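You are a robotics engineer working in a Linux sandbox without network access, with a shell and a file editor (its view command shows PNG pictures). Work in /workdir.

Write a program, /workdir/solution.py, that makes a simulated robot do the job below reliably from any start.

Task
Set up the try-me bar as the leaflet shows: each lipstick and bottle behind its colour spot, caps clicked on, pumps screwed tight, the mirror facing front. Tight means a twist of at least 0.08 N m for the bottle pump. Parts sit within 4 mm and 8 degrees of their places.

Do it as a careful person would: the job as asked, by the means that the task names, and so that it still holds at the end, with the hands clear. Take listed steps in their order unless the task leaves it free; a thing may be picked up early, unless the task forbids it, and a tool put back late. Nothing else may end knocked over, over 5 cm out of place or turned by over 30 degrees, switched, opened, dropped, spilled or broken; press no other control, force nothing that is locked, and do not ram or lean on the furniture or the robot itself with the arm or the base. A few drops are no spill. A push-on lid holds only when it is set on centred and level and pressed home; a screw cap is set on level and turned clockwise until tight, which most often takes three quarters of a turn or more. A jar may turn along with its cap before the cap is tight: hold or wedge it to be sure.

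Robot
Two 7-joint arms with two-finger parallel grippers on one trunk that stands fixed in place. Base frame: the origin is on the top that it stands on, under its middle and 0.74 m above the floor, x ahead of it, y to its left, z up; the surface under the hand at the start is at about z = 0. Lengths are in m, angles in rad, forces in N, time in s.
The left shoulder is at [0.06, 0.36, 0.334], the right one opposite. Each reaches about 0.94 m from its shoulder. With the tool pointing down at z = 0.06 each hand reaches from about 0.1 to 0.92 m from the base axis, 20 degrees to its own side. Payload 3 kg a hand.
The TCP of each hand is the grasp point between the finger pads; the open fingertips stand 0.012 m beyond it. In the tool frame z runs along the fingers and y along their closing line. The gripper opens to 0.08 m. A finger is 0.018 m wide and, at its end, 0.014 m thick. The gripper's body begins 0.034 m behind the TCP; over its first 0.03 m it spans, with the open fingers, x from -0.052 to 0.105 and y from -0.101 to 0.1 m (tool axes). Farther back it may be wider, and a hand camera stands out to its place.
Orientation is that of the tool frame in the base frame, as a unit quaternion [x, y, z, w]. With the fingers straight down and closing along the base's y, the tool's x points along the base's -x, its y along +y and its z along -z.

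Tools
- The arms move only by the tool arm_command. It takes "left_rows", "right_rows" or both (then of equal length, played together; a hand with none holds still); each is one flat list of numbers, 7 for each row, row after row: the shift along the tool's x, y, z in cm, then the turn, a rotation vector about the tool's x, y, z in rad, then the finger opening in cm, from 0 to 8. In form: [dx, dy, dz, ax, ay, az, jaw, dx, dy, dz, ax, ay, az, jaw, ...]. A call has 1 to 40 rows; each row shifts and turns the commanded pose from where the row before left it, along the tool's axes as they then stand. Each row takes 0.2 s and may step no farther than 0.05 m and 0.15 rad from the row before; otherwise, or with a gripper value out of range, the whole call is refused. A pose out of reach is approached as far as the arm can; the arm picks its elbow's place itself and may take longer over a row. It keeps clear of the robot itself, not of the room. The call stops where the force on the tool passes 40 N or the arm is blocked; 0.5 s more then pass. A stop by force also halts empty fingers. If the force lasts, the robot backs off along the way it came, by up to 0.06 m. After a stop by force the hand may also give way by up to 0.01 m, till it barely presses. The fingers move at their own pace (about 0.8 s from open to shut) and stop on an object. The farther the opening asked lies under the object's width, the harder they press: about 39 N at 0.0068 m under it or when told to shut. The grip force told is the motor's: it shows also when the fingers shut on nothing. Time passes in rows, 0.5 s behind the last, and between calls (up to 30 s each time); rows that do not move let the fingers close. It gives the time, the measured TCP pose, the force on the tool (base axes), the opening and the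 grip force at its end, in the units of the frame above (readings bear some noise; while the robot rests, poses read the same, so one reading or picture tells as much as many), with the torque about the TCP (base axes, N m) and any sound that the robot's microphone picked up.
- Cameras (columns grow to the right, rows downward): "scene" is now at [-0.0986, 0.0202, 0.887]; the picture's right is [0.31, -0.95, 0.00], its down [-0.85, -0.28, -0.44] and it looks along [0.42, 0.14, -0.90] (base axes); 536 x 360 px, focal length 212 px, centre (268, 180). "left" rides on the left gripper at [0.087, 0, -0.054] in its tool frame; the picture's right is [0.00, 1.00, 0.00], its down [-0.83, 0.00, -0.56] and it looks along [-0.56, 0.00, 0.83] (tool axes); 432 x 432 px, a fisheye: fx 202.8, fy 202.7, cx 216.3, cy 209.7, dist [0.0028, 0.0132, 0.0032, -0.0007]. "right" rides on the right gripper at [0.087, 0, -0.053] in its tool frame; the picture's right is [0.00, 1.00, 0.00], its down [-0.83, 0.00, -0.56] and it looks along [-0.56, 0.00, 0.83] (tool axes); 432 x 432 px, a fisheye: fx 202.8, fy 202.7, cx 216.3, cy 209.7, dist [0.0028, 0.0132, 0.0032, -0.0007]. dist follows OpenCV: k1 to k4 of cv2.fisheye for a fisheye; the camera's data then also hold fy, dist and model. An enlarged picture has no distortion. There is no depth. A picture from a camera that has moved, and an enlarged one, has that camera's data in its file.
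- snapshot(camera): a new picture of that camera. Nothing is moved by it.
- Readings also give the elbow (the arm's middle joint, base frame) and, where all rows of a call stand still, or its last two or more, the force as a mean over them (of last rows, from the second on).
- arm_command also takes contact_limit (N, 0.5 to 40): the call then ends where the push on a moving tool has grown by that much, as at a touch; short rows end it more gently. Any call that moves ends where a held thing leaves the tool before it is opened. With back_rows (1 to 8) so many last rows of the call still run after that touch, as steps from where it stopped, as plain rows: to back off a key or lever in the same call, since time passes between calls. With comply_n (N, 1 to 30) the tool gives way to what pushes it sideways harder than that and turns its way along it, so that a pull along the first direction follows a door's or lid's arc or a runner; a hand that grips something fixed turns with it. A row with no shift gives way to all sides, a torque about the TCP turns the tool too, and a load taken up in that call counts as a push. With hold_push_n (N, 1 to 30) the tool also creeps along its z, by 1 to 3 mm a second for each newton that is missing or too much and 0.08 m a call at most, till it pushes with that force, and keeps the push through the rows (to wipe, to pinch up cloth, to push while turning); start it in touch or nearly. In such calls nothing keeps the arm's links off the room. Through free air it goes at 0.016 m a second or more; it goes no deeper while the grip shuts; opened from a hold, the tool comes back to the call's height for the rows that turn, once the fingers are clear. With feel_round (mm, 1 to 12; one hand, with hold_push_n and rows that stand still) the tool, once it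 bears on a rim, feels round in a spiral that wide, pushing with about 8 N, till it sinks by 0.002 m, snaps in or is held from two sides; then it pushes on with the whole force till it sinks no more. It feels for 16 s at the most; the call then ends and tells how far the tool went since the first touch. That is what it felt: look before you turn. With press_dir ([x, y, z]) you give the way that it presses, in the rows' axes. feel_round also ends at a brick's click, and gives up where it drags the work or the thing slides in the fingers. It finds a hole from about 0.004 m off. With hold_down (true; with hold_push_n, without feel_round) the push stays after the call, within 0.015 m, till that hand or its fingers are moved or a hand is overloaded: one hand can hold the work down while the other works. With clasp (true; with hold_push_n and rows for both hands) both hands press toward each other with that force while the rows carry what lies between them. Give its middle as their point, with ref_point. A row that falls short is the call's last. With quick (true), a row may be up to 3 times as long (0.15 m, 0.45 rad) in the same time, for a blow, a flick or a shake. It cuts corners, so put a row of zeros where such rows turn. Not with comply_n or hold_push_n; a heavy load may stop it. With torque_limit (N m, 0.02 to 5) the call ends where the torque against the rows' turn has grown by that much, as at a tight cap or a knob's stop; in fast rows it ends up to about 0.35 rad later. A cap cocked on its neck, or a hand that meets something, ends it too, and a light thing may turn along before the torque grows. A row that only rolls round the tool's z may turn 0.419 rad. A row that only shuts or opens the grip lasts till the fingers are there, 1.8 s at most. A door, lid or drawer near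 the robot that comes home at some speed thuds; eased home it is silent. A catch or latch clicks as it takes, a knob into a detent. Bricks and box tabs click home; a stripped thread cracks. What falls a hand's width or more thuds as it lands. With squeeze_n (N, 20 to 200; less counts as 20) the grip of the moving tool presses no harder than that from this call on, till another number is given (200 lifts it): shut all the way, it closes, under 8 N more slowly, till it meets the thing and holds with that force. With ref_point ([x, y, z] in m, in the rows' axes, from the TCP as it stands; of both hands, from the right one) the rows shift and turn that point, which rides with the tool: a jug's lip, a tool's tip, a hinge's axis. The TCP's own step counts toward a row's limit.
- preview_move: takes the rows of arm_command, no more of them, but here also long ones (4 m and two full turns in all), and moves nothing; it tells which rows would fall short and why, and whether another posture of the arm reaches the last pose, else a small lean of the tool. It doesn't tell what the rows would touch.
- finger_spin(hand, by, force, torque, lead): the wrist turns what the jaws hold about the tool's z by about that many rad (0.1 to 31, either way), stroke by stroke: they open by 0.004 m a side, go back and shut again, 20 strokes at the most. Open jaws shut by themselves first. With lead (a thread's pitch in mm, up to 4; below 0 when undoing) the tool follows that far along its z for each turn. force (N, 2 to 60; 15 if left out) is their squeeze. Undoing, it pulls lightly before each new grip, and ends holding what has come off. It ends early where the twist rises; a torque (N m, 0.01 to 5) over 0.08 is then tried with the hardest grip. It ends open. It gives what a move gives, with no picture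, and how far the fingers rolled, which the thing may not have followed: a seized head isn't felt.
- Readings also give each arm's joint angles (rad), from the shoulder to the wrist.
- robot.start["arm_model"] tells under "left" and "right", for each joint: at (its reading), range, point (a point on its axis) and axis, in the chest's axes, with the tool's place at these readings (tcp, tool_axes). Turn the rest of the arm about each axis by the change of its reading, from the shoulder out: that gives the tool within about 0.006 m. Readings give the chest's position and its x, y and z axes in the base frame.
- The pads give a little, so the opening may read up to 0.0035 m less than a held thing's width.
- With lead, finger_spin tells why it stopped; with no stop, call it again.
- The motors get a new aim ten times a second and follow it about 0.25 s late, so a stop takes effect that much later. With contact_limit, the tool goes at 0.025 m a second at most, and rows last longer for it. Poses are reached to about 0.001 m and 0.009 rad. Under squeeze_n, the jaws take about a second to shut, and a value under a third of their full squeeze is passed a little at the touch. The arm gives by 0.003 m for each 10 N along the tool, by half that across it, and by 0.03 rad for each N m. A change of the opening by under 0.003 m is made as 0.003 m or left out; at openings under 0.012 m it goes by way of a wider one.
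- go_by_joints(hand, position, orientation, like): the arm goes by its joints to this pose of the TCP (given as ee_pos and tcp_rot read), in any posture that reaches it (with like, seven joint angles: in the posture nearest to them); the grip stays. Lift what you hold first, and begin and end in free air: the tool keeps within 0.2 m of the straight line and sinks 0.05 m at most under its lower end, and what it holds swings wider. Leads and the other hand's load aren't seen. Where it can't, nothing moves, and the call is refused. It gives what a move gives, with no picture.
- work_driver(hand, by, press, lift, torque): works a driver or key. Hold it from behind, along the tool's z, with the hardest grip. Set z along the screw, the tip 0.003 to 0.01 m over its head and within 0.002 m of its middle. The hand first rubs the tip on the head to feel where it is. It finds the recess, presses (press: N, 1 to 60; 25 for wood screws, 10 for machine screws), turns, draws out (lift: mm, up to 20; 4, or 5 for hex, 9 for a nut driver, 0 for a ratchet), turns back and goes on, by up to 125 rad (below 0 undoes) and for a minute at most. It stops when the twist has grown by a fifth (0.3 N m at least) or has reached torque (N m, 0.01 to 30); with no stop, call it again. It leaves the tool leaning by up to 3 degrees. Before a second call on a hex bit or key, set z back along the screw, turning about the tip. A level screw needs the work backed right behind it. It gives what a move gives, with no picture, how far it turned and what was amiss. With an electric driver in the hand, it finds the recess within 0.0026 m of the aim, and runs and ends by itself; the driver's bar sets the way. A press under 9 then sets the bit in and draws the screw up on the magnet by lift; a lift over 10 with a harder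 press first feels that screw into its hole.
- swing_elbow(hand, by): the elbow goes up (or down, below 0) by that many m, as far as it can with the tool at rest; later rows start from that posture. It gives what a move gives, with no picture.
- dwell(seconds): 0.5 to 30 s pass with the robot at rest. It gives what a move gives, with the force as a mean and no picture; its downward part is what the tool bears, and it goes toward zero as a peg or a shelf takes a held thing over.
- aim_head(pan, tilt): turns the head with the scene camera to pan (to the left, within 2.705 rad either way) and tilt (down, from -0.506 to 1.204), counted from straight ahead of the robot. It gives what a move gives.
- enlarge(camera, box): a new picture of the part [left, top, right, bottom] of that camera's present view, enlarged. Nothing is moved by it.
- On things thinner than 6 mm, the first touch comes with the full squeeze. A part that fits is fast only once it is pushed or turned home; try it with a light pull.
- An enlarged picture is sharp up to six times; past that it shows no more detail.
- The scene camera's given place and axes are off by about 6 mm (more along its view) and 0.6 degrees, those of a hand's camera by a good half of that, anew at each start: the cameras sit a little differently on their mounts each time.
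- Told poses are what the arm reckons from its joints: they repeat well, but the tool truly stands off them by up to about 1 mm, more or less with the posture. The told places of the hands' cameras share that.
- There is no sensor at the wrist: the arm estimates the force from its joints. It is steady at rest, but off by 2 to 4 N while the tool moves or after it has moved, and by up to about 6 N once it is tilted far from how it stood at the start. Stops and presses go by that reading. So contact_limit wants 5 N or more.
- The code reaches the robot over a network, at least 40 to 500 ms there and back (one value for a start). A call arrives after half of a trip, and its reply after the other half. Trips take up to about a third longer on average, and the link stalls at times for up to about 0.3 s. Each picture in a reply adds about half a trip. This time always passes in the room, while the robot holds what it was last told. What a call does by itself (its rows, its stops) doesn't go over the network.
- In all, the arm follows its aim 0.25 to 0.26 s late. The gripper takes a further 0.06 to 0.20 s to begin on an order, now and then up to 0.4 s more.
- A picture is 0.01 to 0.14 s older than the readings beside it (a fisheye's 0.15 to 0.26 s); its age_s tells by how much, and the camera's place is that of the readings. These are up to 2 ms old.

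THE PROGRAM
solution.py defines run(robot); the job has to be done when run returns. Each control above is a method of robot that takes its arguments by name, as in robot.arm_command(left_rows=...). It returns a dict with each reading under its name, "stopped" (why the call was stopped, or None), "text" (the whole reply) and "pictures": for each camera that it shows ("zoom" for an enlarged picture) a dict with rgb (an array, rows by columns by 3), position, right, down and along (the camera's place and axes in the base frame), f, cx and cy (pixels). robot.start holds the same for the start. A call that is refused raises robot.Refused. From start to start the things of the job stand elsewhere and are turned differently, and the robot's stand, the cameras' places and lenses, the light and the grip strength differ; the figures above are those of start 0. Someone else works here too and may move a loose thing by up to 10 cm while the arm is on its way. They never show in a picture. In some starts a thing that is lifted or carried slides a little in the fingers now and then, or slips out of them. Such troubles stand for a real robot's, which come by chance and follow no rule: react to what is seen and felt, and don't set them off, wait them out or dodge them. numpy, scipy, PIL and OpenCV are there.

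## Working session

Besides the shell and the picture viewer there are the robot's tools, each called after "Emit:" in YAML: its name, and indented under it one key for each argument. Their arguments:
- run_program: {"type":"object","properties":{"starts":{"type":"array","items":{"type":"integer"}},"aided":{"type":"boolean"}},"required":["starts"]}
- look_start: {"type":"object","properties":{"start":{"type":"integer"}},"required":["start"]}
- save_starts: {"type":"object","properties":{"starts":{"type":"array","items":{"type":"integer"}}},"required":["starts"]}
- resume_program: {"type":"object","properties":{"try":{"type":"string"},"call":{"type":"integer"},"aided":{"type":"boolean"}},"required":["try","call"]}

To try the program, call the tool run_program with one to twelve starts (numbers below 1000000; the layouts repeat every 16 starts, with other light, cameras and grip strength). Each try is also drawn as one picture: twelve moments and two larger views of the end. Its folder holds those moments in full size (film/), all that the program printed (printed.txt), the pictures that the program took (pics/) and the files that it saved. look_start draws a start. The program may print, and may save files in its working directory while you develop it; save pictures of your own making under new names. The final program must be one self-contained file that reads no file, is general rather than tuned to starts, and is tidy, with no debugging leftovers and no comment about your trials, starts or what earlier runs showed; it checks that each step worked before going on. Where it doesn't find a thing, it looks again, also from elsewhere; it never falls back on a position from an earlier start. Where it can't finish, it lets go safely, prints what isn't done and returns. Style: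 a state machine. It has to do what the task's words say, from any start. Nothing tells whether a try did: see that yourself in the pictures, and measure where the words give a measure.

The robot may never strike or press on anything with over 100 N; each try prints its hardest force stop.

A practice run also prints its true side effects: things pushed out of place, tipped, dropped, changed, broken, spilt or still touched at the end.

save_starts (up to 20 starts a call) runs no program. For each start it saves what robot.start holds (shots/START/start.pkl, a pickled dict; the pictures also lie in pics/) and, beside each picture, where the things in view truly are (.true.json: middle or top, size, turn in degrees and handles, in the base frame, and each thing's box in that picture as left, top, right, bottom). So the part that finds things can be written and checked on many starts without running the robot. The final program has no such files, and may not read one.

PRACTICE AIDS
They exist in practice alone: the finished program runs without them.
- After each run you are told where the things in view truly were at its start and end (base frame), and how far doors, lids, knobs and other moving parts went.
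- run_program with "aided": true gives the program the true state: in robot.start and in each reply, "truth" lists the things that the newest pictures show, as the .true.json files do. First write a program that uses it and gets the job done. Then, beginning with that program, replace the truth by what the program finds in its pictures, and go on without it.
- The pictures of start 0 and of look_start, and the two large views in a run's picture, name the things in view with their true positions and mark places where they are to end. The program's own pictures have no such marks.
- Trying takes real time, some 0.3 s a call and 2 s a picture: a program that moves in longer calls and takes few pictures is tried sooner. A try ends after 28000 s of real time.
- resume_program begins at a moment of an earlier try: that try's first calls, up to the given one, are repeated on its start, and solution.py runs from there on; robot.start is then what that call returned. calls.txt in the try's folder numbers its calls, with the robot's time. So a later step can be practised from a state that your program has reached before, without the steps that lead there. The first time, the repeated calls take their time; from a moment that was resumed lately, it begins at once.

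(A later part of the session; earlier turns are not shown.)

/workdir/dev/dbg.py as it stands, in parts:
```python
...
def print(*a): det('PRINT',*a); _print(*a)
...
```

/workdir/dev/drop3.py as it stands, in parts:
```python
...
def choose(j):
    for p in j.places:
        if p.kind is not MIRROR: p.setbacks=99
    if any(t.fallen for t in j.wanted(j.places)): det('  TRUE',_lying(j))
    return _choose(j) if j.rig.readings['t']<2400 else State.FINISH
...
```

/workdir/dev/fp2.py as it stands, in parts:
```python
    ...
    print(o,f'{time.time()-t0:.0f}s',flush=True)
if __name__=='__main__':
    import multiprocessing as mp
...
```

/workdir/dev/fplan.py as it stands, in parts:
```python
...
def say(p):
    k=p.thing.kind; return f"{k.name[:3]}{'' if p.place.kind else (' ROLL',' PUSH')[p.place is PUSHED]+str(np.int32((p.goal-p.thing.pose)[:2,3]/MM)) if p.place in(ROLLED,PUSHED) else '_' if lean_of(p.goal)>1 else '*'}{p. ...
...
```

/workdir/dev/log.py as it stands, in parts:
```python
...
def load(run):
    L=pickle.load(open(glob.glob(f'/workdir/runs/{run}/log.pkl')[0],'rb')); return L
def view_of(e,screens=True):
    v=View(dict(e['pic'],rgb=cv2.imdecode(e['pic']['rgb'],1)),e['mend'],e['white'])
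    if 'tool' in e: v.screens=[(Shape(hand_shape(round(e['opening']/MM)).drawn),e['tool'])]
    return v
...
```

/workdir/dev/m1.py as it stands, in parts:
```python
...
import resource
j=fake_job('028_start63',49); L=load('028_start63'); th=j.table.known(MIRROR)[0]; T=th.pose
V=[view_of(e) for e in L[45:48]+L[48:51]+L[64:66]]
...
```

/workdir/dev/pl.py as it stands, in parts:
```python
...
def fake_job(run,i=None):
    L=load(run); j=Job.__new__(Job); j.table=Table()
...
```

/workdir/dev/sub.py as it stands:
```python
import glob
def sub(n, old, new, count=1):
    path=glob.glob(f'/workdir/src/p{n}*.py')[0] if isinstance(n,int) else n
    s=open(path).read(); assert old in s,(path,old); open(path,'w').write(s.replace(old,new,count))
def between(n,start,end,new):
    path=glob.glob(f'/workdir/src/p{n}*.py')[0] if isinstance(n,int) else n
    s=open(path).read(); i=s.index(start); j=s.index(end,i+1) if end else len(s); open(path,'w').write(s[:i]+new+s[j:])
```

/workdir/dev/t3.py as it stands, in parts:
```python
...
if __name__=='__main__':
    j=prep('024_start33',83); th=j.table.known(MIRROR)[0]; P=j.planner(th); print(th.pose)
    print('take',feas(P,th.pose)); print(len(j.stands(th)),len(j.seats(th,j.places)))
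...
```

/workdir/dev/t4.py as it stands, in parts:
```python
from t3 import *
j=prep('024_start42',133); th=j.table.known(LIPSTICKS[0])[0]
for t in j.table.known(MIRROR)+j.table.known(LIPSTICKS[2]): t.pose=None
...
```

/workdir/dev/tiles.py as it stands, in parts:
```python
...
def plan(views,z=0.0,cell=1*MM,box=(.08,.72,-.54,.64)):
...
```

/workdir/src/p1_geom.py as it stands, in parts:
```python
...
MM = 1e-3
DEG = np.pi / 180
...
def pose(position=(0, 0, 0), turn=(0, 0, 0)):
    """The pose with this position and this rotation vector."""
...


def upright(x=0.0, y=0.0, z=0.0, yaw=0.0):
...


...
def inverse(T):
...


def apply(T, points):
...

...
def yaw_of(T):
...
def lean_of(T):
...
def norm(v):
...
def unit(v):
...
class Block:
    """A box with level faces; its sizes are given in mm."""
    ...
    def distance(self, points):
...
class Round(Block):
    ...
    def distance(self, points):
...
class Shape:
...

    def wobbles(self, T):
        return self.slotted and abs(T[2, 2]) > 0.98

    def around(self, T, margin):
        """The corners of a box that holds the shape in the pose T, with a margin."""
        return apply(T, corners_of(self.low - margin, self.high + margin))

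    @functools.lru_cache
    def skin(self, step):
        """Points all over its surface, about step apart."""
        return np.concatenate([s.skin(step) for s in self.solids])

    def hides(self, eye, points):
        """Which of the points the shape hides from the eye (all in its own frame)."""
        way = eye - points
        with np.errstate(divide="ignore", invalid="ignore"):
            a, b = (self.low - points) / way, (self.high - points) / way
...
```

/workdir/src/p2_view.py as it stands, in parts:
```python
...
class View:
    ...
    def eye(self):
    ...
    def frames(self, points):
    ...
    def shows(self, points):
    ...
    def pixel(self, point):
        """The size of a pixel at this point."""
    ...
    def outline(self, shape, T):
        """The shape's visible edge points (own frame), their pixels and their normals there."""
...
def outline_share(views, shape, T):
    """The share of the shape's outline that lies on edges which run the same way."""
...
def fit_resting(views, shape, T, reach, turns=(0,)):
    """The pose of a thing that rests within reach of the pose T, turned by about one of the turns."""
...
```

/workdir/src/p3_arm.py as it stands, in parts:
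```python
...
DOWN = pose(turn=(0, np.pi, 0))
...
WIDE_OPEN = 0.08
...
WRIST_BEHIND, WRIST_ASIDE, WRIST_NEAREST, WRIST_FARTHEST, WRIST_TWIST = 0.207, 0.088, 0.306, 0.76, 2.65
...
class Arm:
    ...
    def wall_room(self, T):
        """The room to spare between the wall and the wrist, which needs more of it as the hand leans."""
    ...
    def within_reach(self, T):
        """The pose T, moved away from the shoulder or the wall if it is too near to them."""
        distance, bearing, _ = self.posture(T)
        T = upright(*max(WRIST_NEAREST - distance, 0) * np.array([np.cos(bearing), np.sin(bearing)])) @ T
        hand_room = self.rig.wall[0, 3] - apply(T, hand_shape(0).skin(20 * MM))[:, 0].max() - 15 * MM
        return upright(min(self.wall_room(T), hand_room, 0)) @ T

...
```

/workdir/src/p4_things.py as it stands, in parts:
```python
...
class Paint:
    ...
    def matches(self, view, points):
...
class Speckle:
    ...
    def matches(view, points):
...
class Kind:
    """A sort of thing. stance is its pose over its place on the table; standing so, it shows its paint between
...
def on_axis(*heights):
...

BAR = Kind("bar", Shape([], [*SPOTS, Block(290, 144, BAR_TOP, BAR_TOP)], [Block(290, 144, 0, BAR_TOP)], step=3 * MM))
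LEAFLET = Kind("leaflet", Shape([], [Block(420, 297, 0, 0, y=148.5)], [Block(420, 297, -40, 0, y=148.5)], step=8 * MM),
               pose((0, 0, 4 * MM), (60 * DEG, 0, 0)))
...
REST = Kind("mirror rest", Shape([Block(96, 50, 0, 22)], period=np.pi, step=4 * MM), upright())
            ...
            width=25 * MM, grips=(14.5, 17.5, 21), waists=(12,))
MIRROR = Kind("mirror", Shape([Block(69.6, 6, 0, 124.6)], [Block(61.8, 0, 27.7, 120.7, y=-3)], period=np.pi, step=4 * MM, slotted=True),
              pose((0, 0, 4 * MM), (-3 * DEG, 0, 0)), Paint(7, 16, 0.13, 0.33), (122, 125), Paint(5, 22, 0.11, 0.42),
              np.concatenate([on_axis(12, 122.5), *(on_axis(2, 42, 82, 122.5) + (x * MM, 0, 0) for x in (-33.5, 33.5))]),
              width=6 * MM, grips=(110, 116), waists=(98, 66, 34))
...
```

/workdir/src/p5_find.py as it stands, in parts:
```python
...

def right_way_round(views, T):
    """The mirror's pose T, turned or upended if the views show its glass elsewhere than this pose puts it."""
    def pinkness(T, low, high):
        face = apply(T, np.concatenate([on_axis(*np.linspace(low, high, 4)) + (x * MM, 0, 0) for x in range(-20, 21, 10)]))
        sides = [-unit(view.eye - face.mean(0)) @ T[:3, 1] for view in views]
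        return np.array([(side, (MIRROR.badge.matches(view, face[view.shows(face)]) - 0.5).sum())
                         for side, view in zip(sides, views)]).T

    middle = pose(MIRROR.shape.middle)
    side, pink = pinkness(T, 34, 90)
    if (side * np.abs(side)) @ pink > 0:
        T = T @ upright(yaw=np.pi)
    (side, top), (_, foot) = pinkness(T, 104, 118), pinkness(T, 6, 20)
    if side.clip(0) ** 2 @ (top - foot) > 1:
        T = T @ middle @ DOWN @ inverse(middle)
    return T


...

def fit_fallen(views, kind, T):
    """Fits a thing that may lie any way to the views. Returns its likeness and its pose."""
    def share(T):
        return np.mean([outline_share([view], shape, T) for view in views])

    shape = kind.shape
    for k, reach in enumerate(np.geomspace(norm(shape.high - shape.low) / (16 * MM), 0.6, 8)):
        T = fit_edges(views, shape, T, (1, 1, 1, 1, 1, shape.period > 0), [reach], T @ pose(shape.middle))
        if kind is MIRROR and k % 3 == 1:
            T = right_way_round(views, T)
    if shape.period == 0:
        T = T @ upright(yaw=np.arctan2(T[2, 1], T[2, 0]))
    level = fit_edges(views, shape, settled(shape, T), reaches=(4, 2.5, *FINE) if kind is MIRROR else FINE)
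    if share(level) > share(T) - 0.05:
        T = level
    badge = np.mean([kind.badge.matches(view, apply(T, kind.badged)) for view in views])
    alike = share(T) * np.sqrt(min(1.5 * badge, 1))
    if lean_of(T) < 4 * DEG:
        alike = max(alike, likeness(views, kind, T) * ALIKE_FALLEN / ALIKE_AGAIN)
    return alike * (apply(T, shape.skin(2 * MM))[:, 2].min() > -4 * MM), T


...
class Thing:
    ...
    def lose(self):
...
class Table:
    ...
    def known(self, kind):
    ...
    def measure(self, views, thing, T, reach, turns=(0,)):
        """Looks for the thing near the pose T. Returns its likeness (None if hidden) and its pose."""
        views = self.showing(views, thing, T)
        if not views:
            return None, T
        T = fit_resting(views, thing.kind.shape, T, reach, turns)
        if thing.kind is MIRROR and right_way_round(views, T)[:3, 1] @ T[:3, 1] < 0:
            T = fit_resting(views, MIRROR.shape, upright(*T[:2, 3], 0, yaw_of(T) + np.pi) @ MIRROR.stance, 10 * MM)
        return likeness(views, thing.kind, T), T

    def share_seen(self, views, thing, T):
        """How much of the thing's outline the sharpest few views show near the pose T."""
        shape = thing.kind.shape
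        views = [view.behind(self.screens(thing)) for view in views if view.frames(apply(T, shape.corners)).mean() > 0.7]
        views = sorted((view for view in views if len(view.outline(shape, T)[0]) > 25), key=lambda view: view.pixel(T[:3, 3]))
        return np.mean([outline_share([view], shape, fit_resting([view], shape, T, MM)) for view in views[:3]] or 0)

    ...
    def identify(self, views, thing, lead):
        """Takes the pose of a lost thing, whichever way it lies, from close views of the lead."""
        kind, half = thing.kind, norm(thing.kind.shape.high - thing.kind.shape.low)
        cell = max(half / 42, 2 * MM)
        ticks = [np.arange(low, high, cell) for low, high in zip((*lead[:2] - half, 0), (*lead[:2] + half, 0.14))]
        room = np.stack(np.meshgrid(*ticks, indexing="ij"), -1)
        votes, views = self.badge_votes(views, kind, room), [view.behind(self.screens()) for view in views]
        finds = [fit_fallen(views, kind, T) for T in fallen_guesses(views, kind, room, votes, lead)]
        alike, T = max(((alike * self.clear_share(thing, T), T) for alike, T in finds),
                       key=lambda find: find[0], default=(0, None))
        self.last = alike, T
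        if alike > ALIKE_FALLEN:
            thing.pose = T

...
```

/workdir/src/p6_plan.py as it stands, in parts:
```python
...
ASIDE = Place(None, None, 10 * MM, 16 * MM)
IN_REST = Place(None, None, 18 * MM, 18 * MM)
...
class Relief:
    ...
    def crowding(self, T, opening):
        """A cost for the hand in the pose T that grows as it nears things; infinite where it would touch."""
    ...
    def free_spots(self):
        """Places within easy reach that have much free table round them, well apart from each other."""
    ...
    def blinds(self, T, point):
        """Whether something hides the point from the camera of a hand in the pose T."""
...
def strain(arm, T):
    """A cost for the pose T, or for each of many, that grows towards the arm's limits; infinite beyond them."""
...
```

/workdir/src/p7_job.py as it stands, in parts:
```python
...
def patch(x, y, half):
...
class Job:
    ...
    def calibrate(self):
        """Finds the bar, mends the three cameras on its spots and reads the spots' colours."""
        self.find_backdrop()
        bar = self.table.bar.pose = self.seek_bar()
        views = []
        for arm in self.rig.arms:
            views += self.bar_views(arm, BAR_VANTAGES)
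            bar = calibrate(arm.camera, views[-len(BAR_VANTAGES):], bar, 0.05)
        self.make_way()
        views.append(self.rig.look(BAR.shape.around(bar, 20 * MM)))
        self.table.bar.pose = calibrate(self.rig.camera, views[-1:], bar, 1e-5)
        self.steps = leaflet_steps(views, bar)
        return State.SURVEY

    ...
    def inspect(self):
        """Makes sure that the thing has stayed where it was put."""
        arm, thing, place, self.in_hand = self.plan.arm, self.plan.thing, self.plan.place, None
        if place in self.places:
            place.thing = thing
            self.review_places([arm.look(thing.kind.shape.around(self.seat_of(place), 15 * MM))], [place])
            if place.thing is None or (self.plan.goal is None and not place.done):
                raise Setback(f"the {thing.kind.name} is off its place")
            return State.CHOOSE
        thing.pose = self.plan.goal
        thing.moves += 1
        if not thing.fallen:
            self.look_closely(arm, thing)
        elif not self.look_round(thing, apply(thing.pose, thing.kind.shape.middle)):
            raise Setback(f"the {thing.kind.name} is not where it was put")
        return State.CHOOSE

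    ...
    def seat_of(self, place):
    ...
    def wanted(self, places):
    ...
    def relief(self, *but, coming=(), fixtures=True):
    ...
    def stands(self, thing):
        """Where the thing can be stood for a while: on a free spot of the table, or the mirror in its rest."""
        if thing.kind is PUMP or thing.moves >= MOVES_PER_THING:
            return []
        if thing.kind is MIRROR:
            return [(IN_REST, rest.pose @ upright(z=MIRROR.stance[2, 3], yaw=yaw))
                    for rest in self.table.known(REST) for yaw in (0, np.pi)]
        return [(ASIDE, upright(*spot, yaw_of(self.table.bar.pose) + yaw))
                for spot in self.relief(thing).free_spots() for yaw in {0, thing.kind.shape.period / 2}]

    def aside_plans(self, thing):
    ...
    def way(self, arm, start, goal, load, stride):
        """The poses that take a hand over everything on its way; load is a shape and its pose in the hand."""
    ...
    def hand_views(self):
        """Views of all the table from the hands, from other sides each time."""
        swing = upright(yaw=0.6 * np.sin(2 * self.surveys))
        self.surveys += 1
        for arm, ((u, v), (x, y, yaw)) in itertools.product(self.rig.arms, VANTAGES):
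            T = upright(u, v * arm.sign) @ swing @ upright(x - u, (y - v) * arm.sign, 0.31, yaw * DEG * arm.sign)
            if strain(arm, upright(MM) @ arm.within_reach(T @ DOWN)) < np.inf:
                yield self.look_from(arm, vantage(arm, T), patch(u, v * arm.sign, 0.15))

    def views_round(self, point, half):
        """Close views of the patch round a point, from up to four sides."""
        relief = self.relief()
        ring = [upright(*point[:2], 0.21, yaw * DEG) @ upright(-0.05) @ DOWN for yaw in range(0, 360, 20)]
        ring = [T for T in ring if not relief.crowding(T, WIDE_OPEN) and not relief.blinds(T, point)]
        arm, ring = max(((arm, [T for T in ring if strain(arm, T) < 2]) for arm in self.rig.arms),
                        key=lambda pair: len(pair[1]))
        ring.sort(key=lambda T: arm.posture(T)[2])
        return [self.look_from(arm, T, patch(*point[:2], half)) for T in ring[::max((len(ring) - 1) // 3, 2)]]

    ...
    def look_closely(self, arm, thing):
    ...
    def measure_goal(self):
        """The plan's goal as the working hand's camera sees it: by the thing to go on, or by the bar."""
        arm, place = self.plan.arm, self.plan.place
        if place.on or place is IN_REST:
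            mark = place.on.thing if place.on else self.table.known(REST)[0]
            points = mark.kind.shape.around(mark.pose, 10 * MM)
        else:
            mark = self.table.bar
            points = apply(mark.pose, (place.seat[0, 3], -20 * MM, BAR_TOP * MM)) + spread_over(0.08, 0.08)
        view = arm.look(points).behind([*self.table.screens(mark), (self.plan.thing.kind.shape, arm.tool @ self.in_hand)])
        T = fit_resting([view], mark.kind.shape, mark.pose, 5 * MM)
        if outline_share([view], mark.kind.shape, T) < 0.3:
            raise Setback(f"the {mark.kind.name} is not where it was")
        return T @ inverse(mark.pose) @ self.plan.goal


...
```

```bash
cd /workdir/dev; cat > ed13.py <<'EOF'
from sub import *
sub(5,'''    if share(level) > share(T) - 0.05:''','''    if share(level) > share(T) - 0.05 or np.abs(apply(level - T, shape.corners)[:, 2]).max() < 2.5 * MM:''')
sub(7,'''        ring = [T for T in ring if not relief.crowding(T, WIDE_OPEN) and not relief.blinds(T, point)]
        arm, ring = max(((arm, [T for T in ring if strain(arm, T) < 2]) for arm in self.rig.arms),
                        key=lambda pair: len(pair[1]))
''','''        arm, ring = max(((arm, [T for T in map(arm.within_reach, ring) if strain(arm, T) < 2
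                                and not relief.crowding(T, WIDE_OPEN) and not relief.blinds(T, point)])
                         for arm in self.rig.arms), key=lambda pair: len(pair[1]))
''')
sub(3,'''        T = upright(*max(WRIST_NEAREST - distance, 0) *''','''        T = upright(*max(WRIST_NEAREST + MM - distance, 0) *''')
sub(3,'''min(self.wall_room(T), hand_room, 0)''','''min(self.wall_room(T) - MM, hand_room, 0)''')
sub(7,'''strain(arm, upright(MM) @ arm.within_reach(T @ DOWN))''','''strain(arm, arm.within_reach(T @ DOWN))''')
EOF
python3 ed13.py; cat > m2.py <<'EOF'
# identify the mirrors that had no close views from the survey's views; then plan
from fp2 import *
def job(run,i):
    j=fake_job(run,i); L=load(run); th=[t for t in j.table.things if t.kind is MIRROR][0]; th.lose()
    if L[i-1]['tag']=='survey' or L[i]['tag']=='survey':
        k=i-(L[i]['tag']!='survey'); V=[view_of(e) for e in L[k-12:k+1] if e['tag'].startswith('survey') and 'backdrop' not in e['tag']]
        leads=j.table.leads(V,th); print(run,'leads',np.int32(np.array(leads)/MM).tolist())
        V=sorted([v for v in V if v.frames(patch(*leads[0][:2],.05)).all()],key=lambda v:v.pixel(leads[0]))[:4]; lead=leads[0]
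    else:
        k=i
        while 'views_round' in L[k-1]['tag'] and i-k<4: k-=1
        V=[view_of(e) for e in L[k:i]]; lead=apply(th.trace,MIRROR.shape.middle)
    j.table.identify(V,th,lead)
    for p in j.places:
        for t in j.table.known(p.kind):
            if norm((t.pose-j.seat_of(p))[:3,3])<.008: p.thing=t; p.done=True
    for st in j.steps[:3]:
        for p in st:
            if not p.thing: p.thing=j.wanted([p])[0]; p.thing.pose=j.seat_of(p); p.done=True
    print(run,i,len(V),round(j.table.last[0],2),np.round(apply(th.pose,MIRROR.shape.middle)/MM),'lean',round(lean_of(th.pose)/DEG),'axis',th.pose[:3,2],'glass up',round(-th.pose[2,1],2),flush=True)
    pickle.dump(([t.pose for t in j.table.things],run),open(f'/workdir/dev/cases/m_{run}_{i}.pk','wb'))
def f(c): job(*c)
if __name__=='__main__':
    import multiprocessing as mp
    cv2.setNumThreads(1); last=lambda r:[i for i,e in enumerate(load(r)) if e['tag']=='survey'][-1]
    mp.Pool(2).map(f,[('025_start109',76),*[(r,last(r)) for r in('028_start59','028_start61','028_start49')],('028_start53',133),('028_start53',126),('028_start53',86),('028_start63',48),('028_start48',61),('028_start55',82),('024_start33',84),('024_start35',79),('024_start36',170),('024_start42',132)],1)
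EOF
time python3 m2.py
```

```text
025_start109 leads [[185, 445, 10], [515, -509, 64], [265, 25, 28]]
025_start109 76 2 0.48 [211. 465.  16.] lean 102 axis [-0.96 -0.19 -0.21] glass up -0.98
028_start59 leads [[175, 380, 4], [390, 95, 22], [275, -9, 34]]
028_start59 173 2 0.6 [226. 399.  18.] lean 102 axis [-0.97  0.14 -0.21] glass up -0.98
028_start49 leads [[360, 380, 4], [450, 305, 4], [465, 365, 4], [395, 342, 12]]
028_start49 130 4 0.63 [399. 348.   3.] lean 90 axis [ 0.98 -0.2   0.  ] glass up 1.0
028_start61 leads [[265, 455, 4], [540, -504, 64], [250, 40, 34]]
028_start61 174 3 0.48 [235. 479.  20.] lean 77 axis [ 0.95 -0.2   0.22] glass up -0.97
028_start53 133 4 0.7 [361. 532.   3.] lean 90 axis [-0.01  1.    0.  ] glass up 1.0
028_start53 126 4 0.72 [444. 357.  25.] lean 90 axis [0.99 0.11 0.  ] glass up 1.0
028_start53 86 4 0.64 [419. 278.  17.] lean 77 axis [0.92 0.31 0.22] glass up -0.98
028_start63 48 4 0.76 [359. 298.   3.] lean 90 axis [ 0.87 -0.49  0.  ] glass up 1.0
028_start48 61 4 0.8 [499. 425.  14.] lean 94 axis [ 0.85 -0.53 -0.06] glass up 0.98
028_start55 82 4 0.64 [404. 378.  20.] lean 77 axis [-0.01 -0.97  0.23] glass up -0.97
024_start35 79 4 0.67 [427. 278.   3.] lean 90 axis [ 0.05 -1.   -0.  ] glass up 1.0
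024_start36 170 4 0.75 [497. 304.  15.] lean 101 axis [ 0.96  0.2  -0.18] glass up 0.98multiprocessing.pool.RemoteTraceback: 
"""
Traceback (most recent call last):
  File "/workdir/dev/m2.py", line 22, in f
    def f(c): job(*c)
              ~~~^^^^
  File "/workdir/dev/m2.py", line 20, in job
    print(run,i,len(V),round(j.table.last[0],2),np.round(apply(th.pose,MIRROR.shape.middle)/MM),'lean',round(lean_of(th.pose)/DEG),'axis',th.pose[:3,2],'glass up',round(-th.pose[2,1],2),flush=True)
                                                         ~~~~~^^^^^^^^^^^^^^^^^^^^^^^^^^^^^
  File "/workdir/src/p1_geom.py", line 44, in apply
    return np.asarray(points) @ T[:3, :3].T + T[:3, 3]
                                ~^^^^^^^^
TypeError: 'NoneType' object is not subscriptable
"""

The above exception was the direct cause of the following exception:

Traceback (most recent call last):
  File "/workdir/dev/m2.py", line 26, in <module>
    mp.Pool(2).map(f,[('025_start109',76),*[(r,last(r)) for r in('028_start59','028_start61','028_start49')],('028_start53',133),('028_start53',126),('028_start53',86),('028_start63',48),('028_start48',61),('028_start55',82),('024_start33',84),('024_start35',79),('024_start36',170),('024_start42',132)],1)
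    ~~~~~~~~~~~~~~^^^^^^^^^^^^^^^^^^^^^^^^^^^^^^^^^^^^^^^^^^^^^^^^^^^^^^^^^^^^^^^^^^^^^^^^^^^^^^^^^^^^^^^^^^^^^^^^^^^^^^^^^^^^^^^^^^^^^^^^^^^^^^^^^^^^^^^^^^^^^^^^^^^^^^^^^^^^^^^^^^^^^^^^^^^^^^^^^^^^^^^^^^^^^^^^^^^^^^^^^^^^^^^^^^^^^^^^^^^^^^^^^^^^^^^^^^^^^^^^^^^^^^^^^^^^^^^^^^^^^^^^^^^^^^^^^^^^^^^^^^^^^^^^
TypeError: 'NoneType' object is not subscriptable

real	1m7.450s
user	1m52.541s
sys	0m1.586s
```

```bash
cd /workdir/dev; cat > ed14.py <<'EOF'
from sub import *
between(5,'''def right_way_round(''','''@functools.lru_cache
def attitudes''','''def right_way_round(views, T, before):
    """Of the four poses in which the mirror fills the same room as in the pose T, the one that puts its glass
    where the views show it; in doubt, the one that is turned least from the pose before."""
    def score(T):
        total, points = np.sum(T[:3, :3] * before[:3, :3]) / 4, apply(T, MIRROR_FACE)
        for view in views:
            behind, shown = unit(view.eye - points.mean(0)) @ T[:3, 1], view.shows(points)
            pink = (behind > 0) | (MIRROR_GLASS.distance(MIRROR_FACE[shown]) > 5 * MM)
            total += behind ** 2 * (2 * pink - 1) @ (MIRROR.badge.matches(view, points[shown]) - 0.5)
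        return total

    middle = pose(MIRROR.shape.middle)
    return max([T, *(T @ middle @ pose(turn=np.pi * axis) @ inverse(middle) for axis in np.eye(3))], key=score)


''')
sub(4,'''[Block(61.8, 0, 27.7, 120.7, y=-3)]''','''[MIRROR_GLASS]''')
sub(4,'''
BAR = Kind(''','''MIRROR_GLASS = Block(61.8, 0, 27.7, 120.7, y=-3)
MIRROR_FACE = np.concatenate([on_axis(8, 14, 20, 40, 55, 70, 85, 105, 111, 117) + (x * MM, 0, 0) for x in range(-20, 21, 10)])

BAR = Kind(''')
sub(5,'''def fit_fallen(views, kind, T):
    """Fits a thing that may lie any way to the views. Returns its likeness and its pose."""''','''def fit_fallen(views, kind, T, before):
    """Fits a thing that had the pose before, and may now lie any way. Returns its likeness and its pose."""''')
sub(5,'''            T = right_way_round(views, T)''','''            T = right_way_round(views, T, before)''')
sub(5,'''        finds = [fit_fallen(views, kind, T) for''','''        before = np.eye(4) if thing.trace is None else thing.trace
        finds = [fit_fallen(views, kind, T, before) for''')
sub(5,'''        if thing.kind is MIRROR and right_way_round(views, T)[:3, 1] @ T[:3, 1] < 0:
            T = fit_resting(views, MIRROR.shape, upright(*T[:2, 3], 0, yaw_of(T) + np.pi) @ MIRROR.stance, 10 * MM)
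''','''        seen = right_way_round(views, T, T) if thing.kind is MIRROR else T
        if seen[2, 2] < 0 and thing.trace is not None:
            return 0, T
        if seen[:3, 1] @ T[:3, 1] < 0:
            T = fit_resting(views, MIRROR.shape, upright(*T[:2, 3], 0, yaw_of(T) + np.pi) @ MIRROR.stance, 10 * MM)
''')
sub(5,'''        return np.mean([outline_share([view], shape, fit_resting([view], shape, T, MM)) for view in views[:3]] or 0)''',
'''        if not views or (thing.kind is MIRROR and right_way_round(views, T, T) is not T):
            return 0
        return np.mean([outline_share([view], shape, fit_resting([view], shape, T, MM)) for view in views[:3]])''')
sub(7,'''        if not thing.fallen:
            self.look_closely(arm, thing)''','''        if place is ASIDE and not thing.fallen:
            self.look_closely(arm, thing)''')
sub(7,'''        T = fit_resting([view], mark.kind.shape, mark.pose, 5 * MM)
''','''        if place is IN_REST and len(view.outline(REST.shape, mark.pose)[0]) < 40:
            return self.plan.goal
        T = fit_resting([view], mark.kind.shape, mark.pose, 5 * MM)
''')
sub(7,'''        return [(ASIDE, upright(*spot, yaw_of(self.table.bar.pose) + yaw))
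                for spot in self.relief(thing).free_spots() for yaw in {0, thing.kind.shape.period / 2}]
''','''        bar = self.table.bar.pose
        spots = [spot for spot in self.relief(thing).free_spots()
                 if thing.fallen or BAR.shape.distance(apply(inverse(bar), spot)) > 0.1]
        return [(ASIDE, upright(*spot, yaw_of(bar) + yaw)) for spot in spots for yaw in {0, thing.kind.shape.period / 2}]
''')
EOF
python3 ed14.py; cat > m3.py <<'EOF'
from fp2 import *
def mjob(f):
    poses,run=pickle.load(open(f,'rb')); j=fake_job(run)
    for t,T in zip(j.table.things,poses): t.pose=T
    for p in j.places:
        for t in j.table.known(p.kind):
            if norm((t.pose-j.seat_of(p))[:3,3])<.008: p.thing=t; p.done=True
    return j
def play(f):
    j=mjob(f); t0=time.time(); o=f[8:-3]+':'
    for _ in range(9):
        if not any(t.fallen for t in j.wanted(j.places)): break
        try: j.choose()
        except Setback as x: o+=' NONE'; break
        p=j.plan; o+=' '+say(p)+f'{np.int32(apply(p.goal,p.thing.kind.shape.middle)/MM)}|'
        if not p.place.kind: p.thing.moves+=1; p.thing.pose=p.goal
        else: p.place.thing=p.thing; p.place.done=True; p.thing.pose=j.seat_of(p.place)
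    print(o,f'{time.time()-t0:.0f}s',flush=True)
if __name__=='__main__':
    import multiprocessing as mp
    cv2.setNumThreads(1); mp.Pool(2).map(play,sorted(glob.glob('cases/m_*.pk')),1)
EOF
time python3 m3.py
```

```text
024_start36_170: mir_R90 lean21/32 h34 w70[ 550 -464    3]| mir*R57 lean40/50 h98 w70[426 272  66]| 15s
024_start35_79: mir PUSH[-3 63]L59 lean0/0 h144 w6[424 341   3]| mir_L62 lean16/16 h34 w70[389 461  24]| mir*L30 lean48/42 h98 w70[389 461  66]| 22s
025_start109_76: mir_L76 lean36/48 h66 w70[495 515   3]| mir*L43 lean32/58 h98 w70[280 478  66]| 9s
028_start48_61: mir_L62 lean17/16 h66 w70[412 468  24]| mir*L30 lean48/42 h98 w70[412 468  66]| 10s
028_start49_130: mir_L68 lean32/32 h98 w70[311 498  24]| mir*L34 lean40/50 h98 w70[311 498  66]| 11s
028_start53_133: mirL32 lean48/42 h98 w70[373  21  72]| 1s
028_start53_86: mir_L63 lean3/16 h98 w70[355 530   3]| mirL33 lean48/42 h98 w70[373  21  72]| 7s
028_start55_82: mir*L32 lean27/50 h98 w70[356 325  66]| 1s
028_start53_126: mir_L62 lean16/16 h98 w70[355 530   3]| mirL32 lean48/42 h98 w70[373  21  72]| 11s
028_start61_174: mir*L48 lean43/34 h98 w70[281 475  66]| 0s
028_start59_173: mir_L91 lean36/48 h34 w70[445 385   3]| mir*L45 lean32/58 h66 w70[281 404  66]| 7s
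028_start63_48: mir_R74 lean0/0 h34 w70[277 354  24]| mir*L36 lean40/50 h98 w70[277 354  66]| rub PUSH[37 41]L34 lean0/0 h-19 w20[477 383   9]| mirR6 lean0/0 h110 w6[377 -20  72]| pluR3 lean0/0 h41 w20[295 -80  51]| corR9 lean12/12 h41 w20[299  51  51]| petR8 lean0/0 h41 w20[297 -14  51]| rub*L64 lean32/58 h31 w20[200 235  35]| 61s
real	1m47.064s
user	2m15.395s
sys	0m0.767s
```

```bash
cd /workdir; for c in 33:80 35:75 36:174 42:128; do echo "--- $c"; grep -A24 "round#${c#*:}+" runs/024_start${c%:*}/detail.txt | grep -v "seen#\|^survey" | cut -c1-170 | head -17; done; grep -A16 "^== t=577.8" runs/028_start48/detail.txt | cut -c1-170;  grep -A16 "^== t=917.4" runs/028_start53/detail.txt | cut -c1-170
```

```text
--- 33:80
  round#80+3 mirror lead [285 540  22] like 0.73 at [258.8 585.    4. ] lean 90 axis [-0. -1.  0.] cpu 10
  TRUE tes.mir[259. 584.   3.]/90
PRINT choose: the mirror is not in sight, or not in reach
  TRUE tes.mir[259. 584.   3.]/90
PRINT choose: the mirror is not in sight, or not in reach
  TRUE tes.mir[259. 584.   3.]/90
PRINT choose: the mirror is not in sight, or not in reach
--- 35:75
  round#75+4 mirror lead [420 330   4] like 0.69 at [427.2 277.9   3.5] lean 90 axis [ 0.05 -1.    0.01] cpu 5
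  TRUE tes.mir[427. 278.   3.]/90
PRINT choose: the mirror is not in sight, or not in reach
  round#92+4 pump lead [370  85  82] like 0.16 at [390.2 107.2  93.5] lean 44 axis [-0.65 -0.25  0.71] cpu 6
  round#96+4 pump lead [335   5   4] like 0.00 
  round#100+4 pump lead [387  97  73] like 0.23 at [375.5  94.6  74.3] lean 16 axis [0.27 0.07 0.96] cpu 7
PRINT examine: the pump is not in sight
--- 36:174
  round#174+4 mirror lead [477 524   3] like 0.70 at [479.1 524.4   3.2] lean 90 axis [-0.01 -1.   -0.  ] cpu 5
  TRUE tes.mir[479. 526.   3.]/90
== t=1816.1 mirror->rest left cost 38.0 h98 tilt-42 w70 at [480. 586.] cpu 0.7 FALLEN 90 lean 48/42 to [427. 272.   4.]
  close#179 reach share 0.87 [-3.3 -0.8  0.3][-0.1  1.5  0.1]
    t=1846.8 l {'contact': 6} p=[477.  487.7  14.5] F=[-2.3, -2.8, -0.4] o=79.9/0.1 stopped in row 23 (left hand): the force on the tool passed its limit at 40 N (the rea
    t=1854.2 l {'squeeze': 200} p=[479.3 487.4  14.9] F=[3.0, -3.3, 10.2] o=69.1/41.9  
  grip#180 [0.2 0.  0.8][ 0. -0. -0.]
      true-nominal (cam,y,up) [ 0.9  0.9 -0.9] tilt 2 nominal tilt 0.5
  load#181 [ 0.  -0.2 -0.1][-0.5  0.2 -0.5]
  bar#182 share 0.80 [-1.3 -0.5  1.2][-0.1  0.  -0.2]
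    t=1873.1 l {'contact': 6} p=[438.5 275.3 104.5] F=[-1.1, -3.0, -0.4] o=69.1/41.8 TOUCH 
  short 1.8
    t=1874.5 l {'squeeze': 200} p=[438.5 275.3 104.5] F=[-1.3, -3.2, -0.7] o=79.9/0.1  
  close#183 inspect share 0.84 [-20.8  -2.7  18.3][0.5 6.7 0.6]
== t=1876.1 mirror->mirror left cost 6.6 h110 tilt12 w6 at [417. 274.] cpu 1.2
PRINT approach: the mirror is no longer where it was
    t=1899.5 l {'squeeze': 200} p=[404.8 272.8 280.4] F=[-1.6, -2.2, -1.1] o=79.6/0.0  
--- 42:128
  round#128+5 mirror lead [305 265  10] like 0.71 at [328.1 308.7   3.7] lean 90 axis [-0.86 -0.5  -0.  ] cpu 15
  TRUE rub.lip[430. 264.  10.]/90 pet.lip[286. 233.  10.]/90 tes.mir[327. 309.   3.]/90
PRINT choose: the mirror is not in sight, or not in reach
  TRUE rub.lip[430. 264.  10.]/90 pet.lip[286. 233.  10.]/90 tes.mir[327. 309.   3.]/90
PRINT choose: the mirror is not in sight, or not in reach
== t=577.8 mirror->rest left cost 31.8 h98 tilt50 w70 at [414. 529.] cpu 0.6 FALLEN 90 lean 40/50 to [412. 469.   4.]
  close#69 reach share 0.63 [-0.5 -0.7  0.4][-0.  0. -0.]
    t=616.1 l {'contact': 6} p=[414.7 431.3  32.6] F=[-0.2, -0.8, -1.0] o=79.9/0.0  
    t=623.2 l {'squeeze': 200} p=[414.  431.   31.8] F=[1.1, 1.2, -2.4] o=69.6/32.7  
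  grip#70 [ 0.7 -0.2 -0.1][-0. -0. -0.]
      true-nominal (cam,y,up) [-0.1 -0.2  0.2] tilt 0 nominal tilt 0.2
  load#71 [-0.3 -0.9 -0.3][-0.6  0.1  0.5]
  bar#72 share 0.70 [ 2.3 -1.   2.7][-0.5  0.   0.4]
    t=640.7 l {'contact': 6} p=[416.2 468.8 102.9] F=[2.7, 0.5, 1.6] o=69.6/32.5 TOUCH 
  short 1.5
    t=642.3 l {'squeeze': 200} p=[416.1 468.8 102.8] F=[2.7, 0.3, 0.8] o=79.4/0.0  
  close#73 inspect share 0.72 [11.8 -0.  14.1][-0.4 -4.7  0.4]
== t=644.0 mirror->mir left cost 3.4 h110 tilt-0 w6 at [407. 469.] cpu 2.2
  close#75 reach share 0.80 [-0.4  0.7  0.3][ 1.5 -0.  -0. ]
  close#76 reach share 0.83 [ 0.1  0.1 -0. ][-0.   0.   0.1]
    t=681.5 l {'contact': 6} p=[398.6 470.3 114.8] F=[0.9, -0.7, 0.5] o=16.3/0.1  
    t=685.6 l {'squeeze': 200} p=[398.4 470.4 113.8] F=[-0.1, 0.3, 1.4] o=5.8/32.7  
== t=917.4 mirror->rest right cost 60.5 h98 tilt-50 w70 at [517. 386.] cpu 0.5 FALLEN 90 lean 40/50 to [465. 357.   4.]
  close#101 reach share 0.74 [ 0.7 -0.2  0.2][-0.1 -0.5  0.1]
    t=940.6 r {'contact': 6} p=[433.9 334.4  40. ] F=[-0.3, 3.4, 0.9] o=79.9/0.1  
    t=947.9 r {'squeeze': 200} p=[434.3 332.8  37.3] F=[-0.5, 2.2, -0.1] o=69.3/33.9  
  grip#102 [ 0.   0.  -0.5][-0.  0.  0.]
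  MOVED ruby tester lipstick [0.55 0.4  0.04] tilt 0 from [array([0.36, 0.25, 0.04])] seen at seat/measure_load 103
  MOVED petal tester lipstick [0.51 0.53 0.04] tilt 0 from [array([0.44, 0.16, 0.04])] seen at seat/measure_load 103
      true-nominal (cam,y,up) [ 1.7  0.7 -0.7] tilt 179 nominal tilt 0.5
  load#103 [-0.9 -1.1  0.5][-0.6  1.7 -0.5]
  bar#104 share 0.73 [ 1.4 -0.2 -1.7][-0.8  0.  -0.7]
    t=971.4 r {'contact': 6} p=[449.5 353.5 102.9] F=[-2.2, 4.2, 1.7] o=69.3/34.5 TOUCH 
  short 1.6
    t=972.8 r {'squeeze': 200} p=[449.6 353.5 102.8] F=[-2.1, 4.5, 1.4] o=79.9/0.1  
  close#105 inspect share 0.44 [-0.3 -1.2  0.3][0.1 0.1 0.1]
== t=974.5 mirror->mir left cost 3.4 h110 tilt-0 w6 at [465. 356.] cpu 1.0
  close#107 reach share 0.81 [0.7 1.2 0. ][-0.   0.  -0.7]
    t=1013.5 l {'contact': 6} p=[464.1 354.5 112.9] F=[-0.5, 0.1, 1.3] o=15.8/0.2  
```

```bash
cd /workdir; ls; wc -l src/*; ls dev; ls -d runs/* 2>/dev/null | tail -30
```

```text
dev
mont.py
pics
runs
shots
solution.py
src
start0
v
   197 src/p1_geom.py
   252 src/p2_view.py
   242 src/p3_arm.py
   109 src/p4_things.py
   382 src/p5_find.py
   302 src/p6_plan.py
   554 src/p7_job.py
  2038 total
base0.py
build.sh
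c1.py
c2.py
c3.py
c4.py
c5.py
c6.py
c7.py
c8.py
c9.py
cal0.py
cal1.pkl
cal1.py
cal2.py
cal3.py
cal4.py
cal5.py
cal6.py
cases
cases.py
cl.py
comp.py
crop.py
cross.py
cs.py
data.py
dbg.py
dep.py
dims.py
dims2.py
drop1.py
drop2.py
drop3.py
e1.py
e2.py
e3.py
ed.py
ed1.py
ed10.py
ed11.py
ed12.py
ed13.py
ed14.py
ed2.py
ed3.py
ed4.py
ed5.py
ed6.py
ed7.py
ed8.py
ed9.py
exp1.py
exp2.py
exp3.py
f1.py
f2.py
f3.py
f4.py
f5.py
f6.py
f7.py
f8.py
fall.py
fall2.py
falls.py
fk.py
fp2.py
fplan.py
g1.py
held.py
idf.py
insp.py
kin.py
lay.py
log.py
m1.py
m2.py
m3.py
mc.out
mc.py
mcv.py
old
pl.py
plan1.py
pres.py
rel.py
s2.py
s3.py
seats.py
show.py
sim.py
slide.py
spots.py
sub.py
t1.py
t2.py
t3.py
t4.py
t5.py
tiles.py
util.py
watch.py
runs/024_start38
runs/024_start39
runs/024_start40
runs/024_start41
runs/024_start42
runs/024_start43
runs/025_start100
runs/025_start101
runs/025_start102
runs/025_start103
runs/025_start104
runs/025_start105
runs/025_start106
runs/025_start107
runs/025_start108
runs/025_start109
runs/025_start110
runs/025_start111
runs/026_start110
runs/027_start110
runs/028_start48
runs/028_start49
runs/028_start51
runs/028_start53
runs/028_start55
runs/028_start56
runs/028_start57
runs/028_start59
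runs/028_start61
runs/028_start63
```

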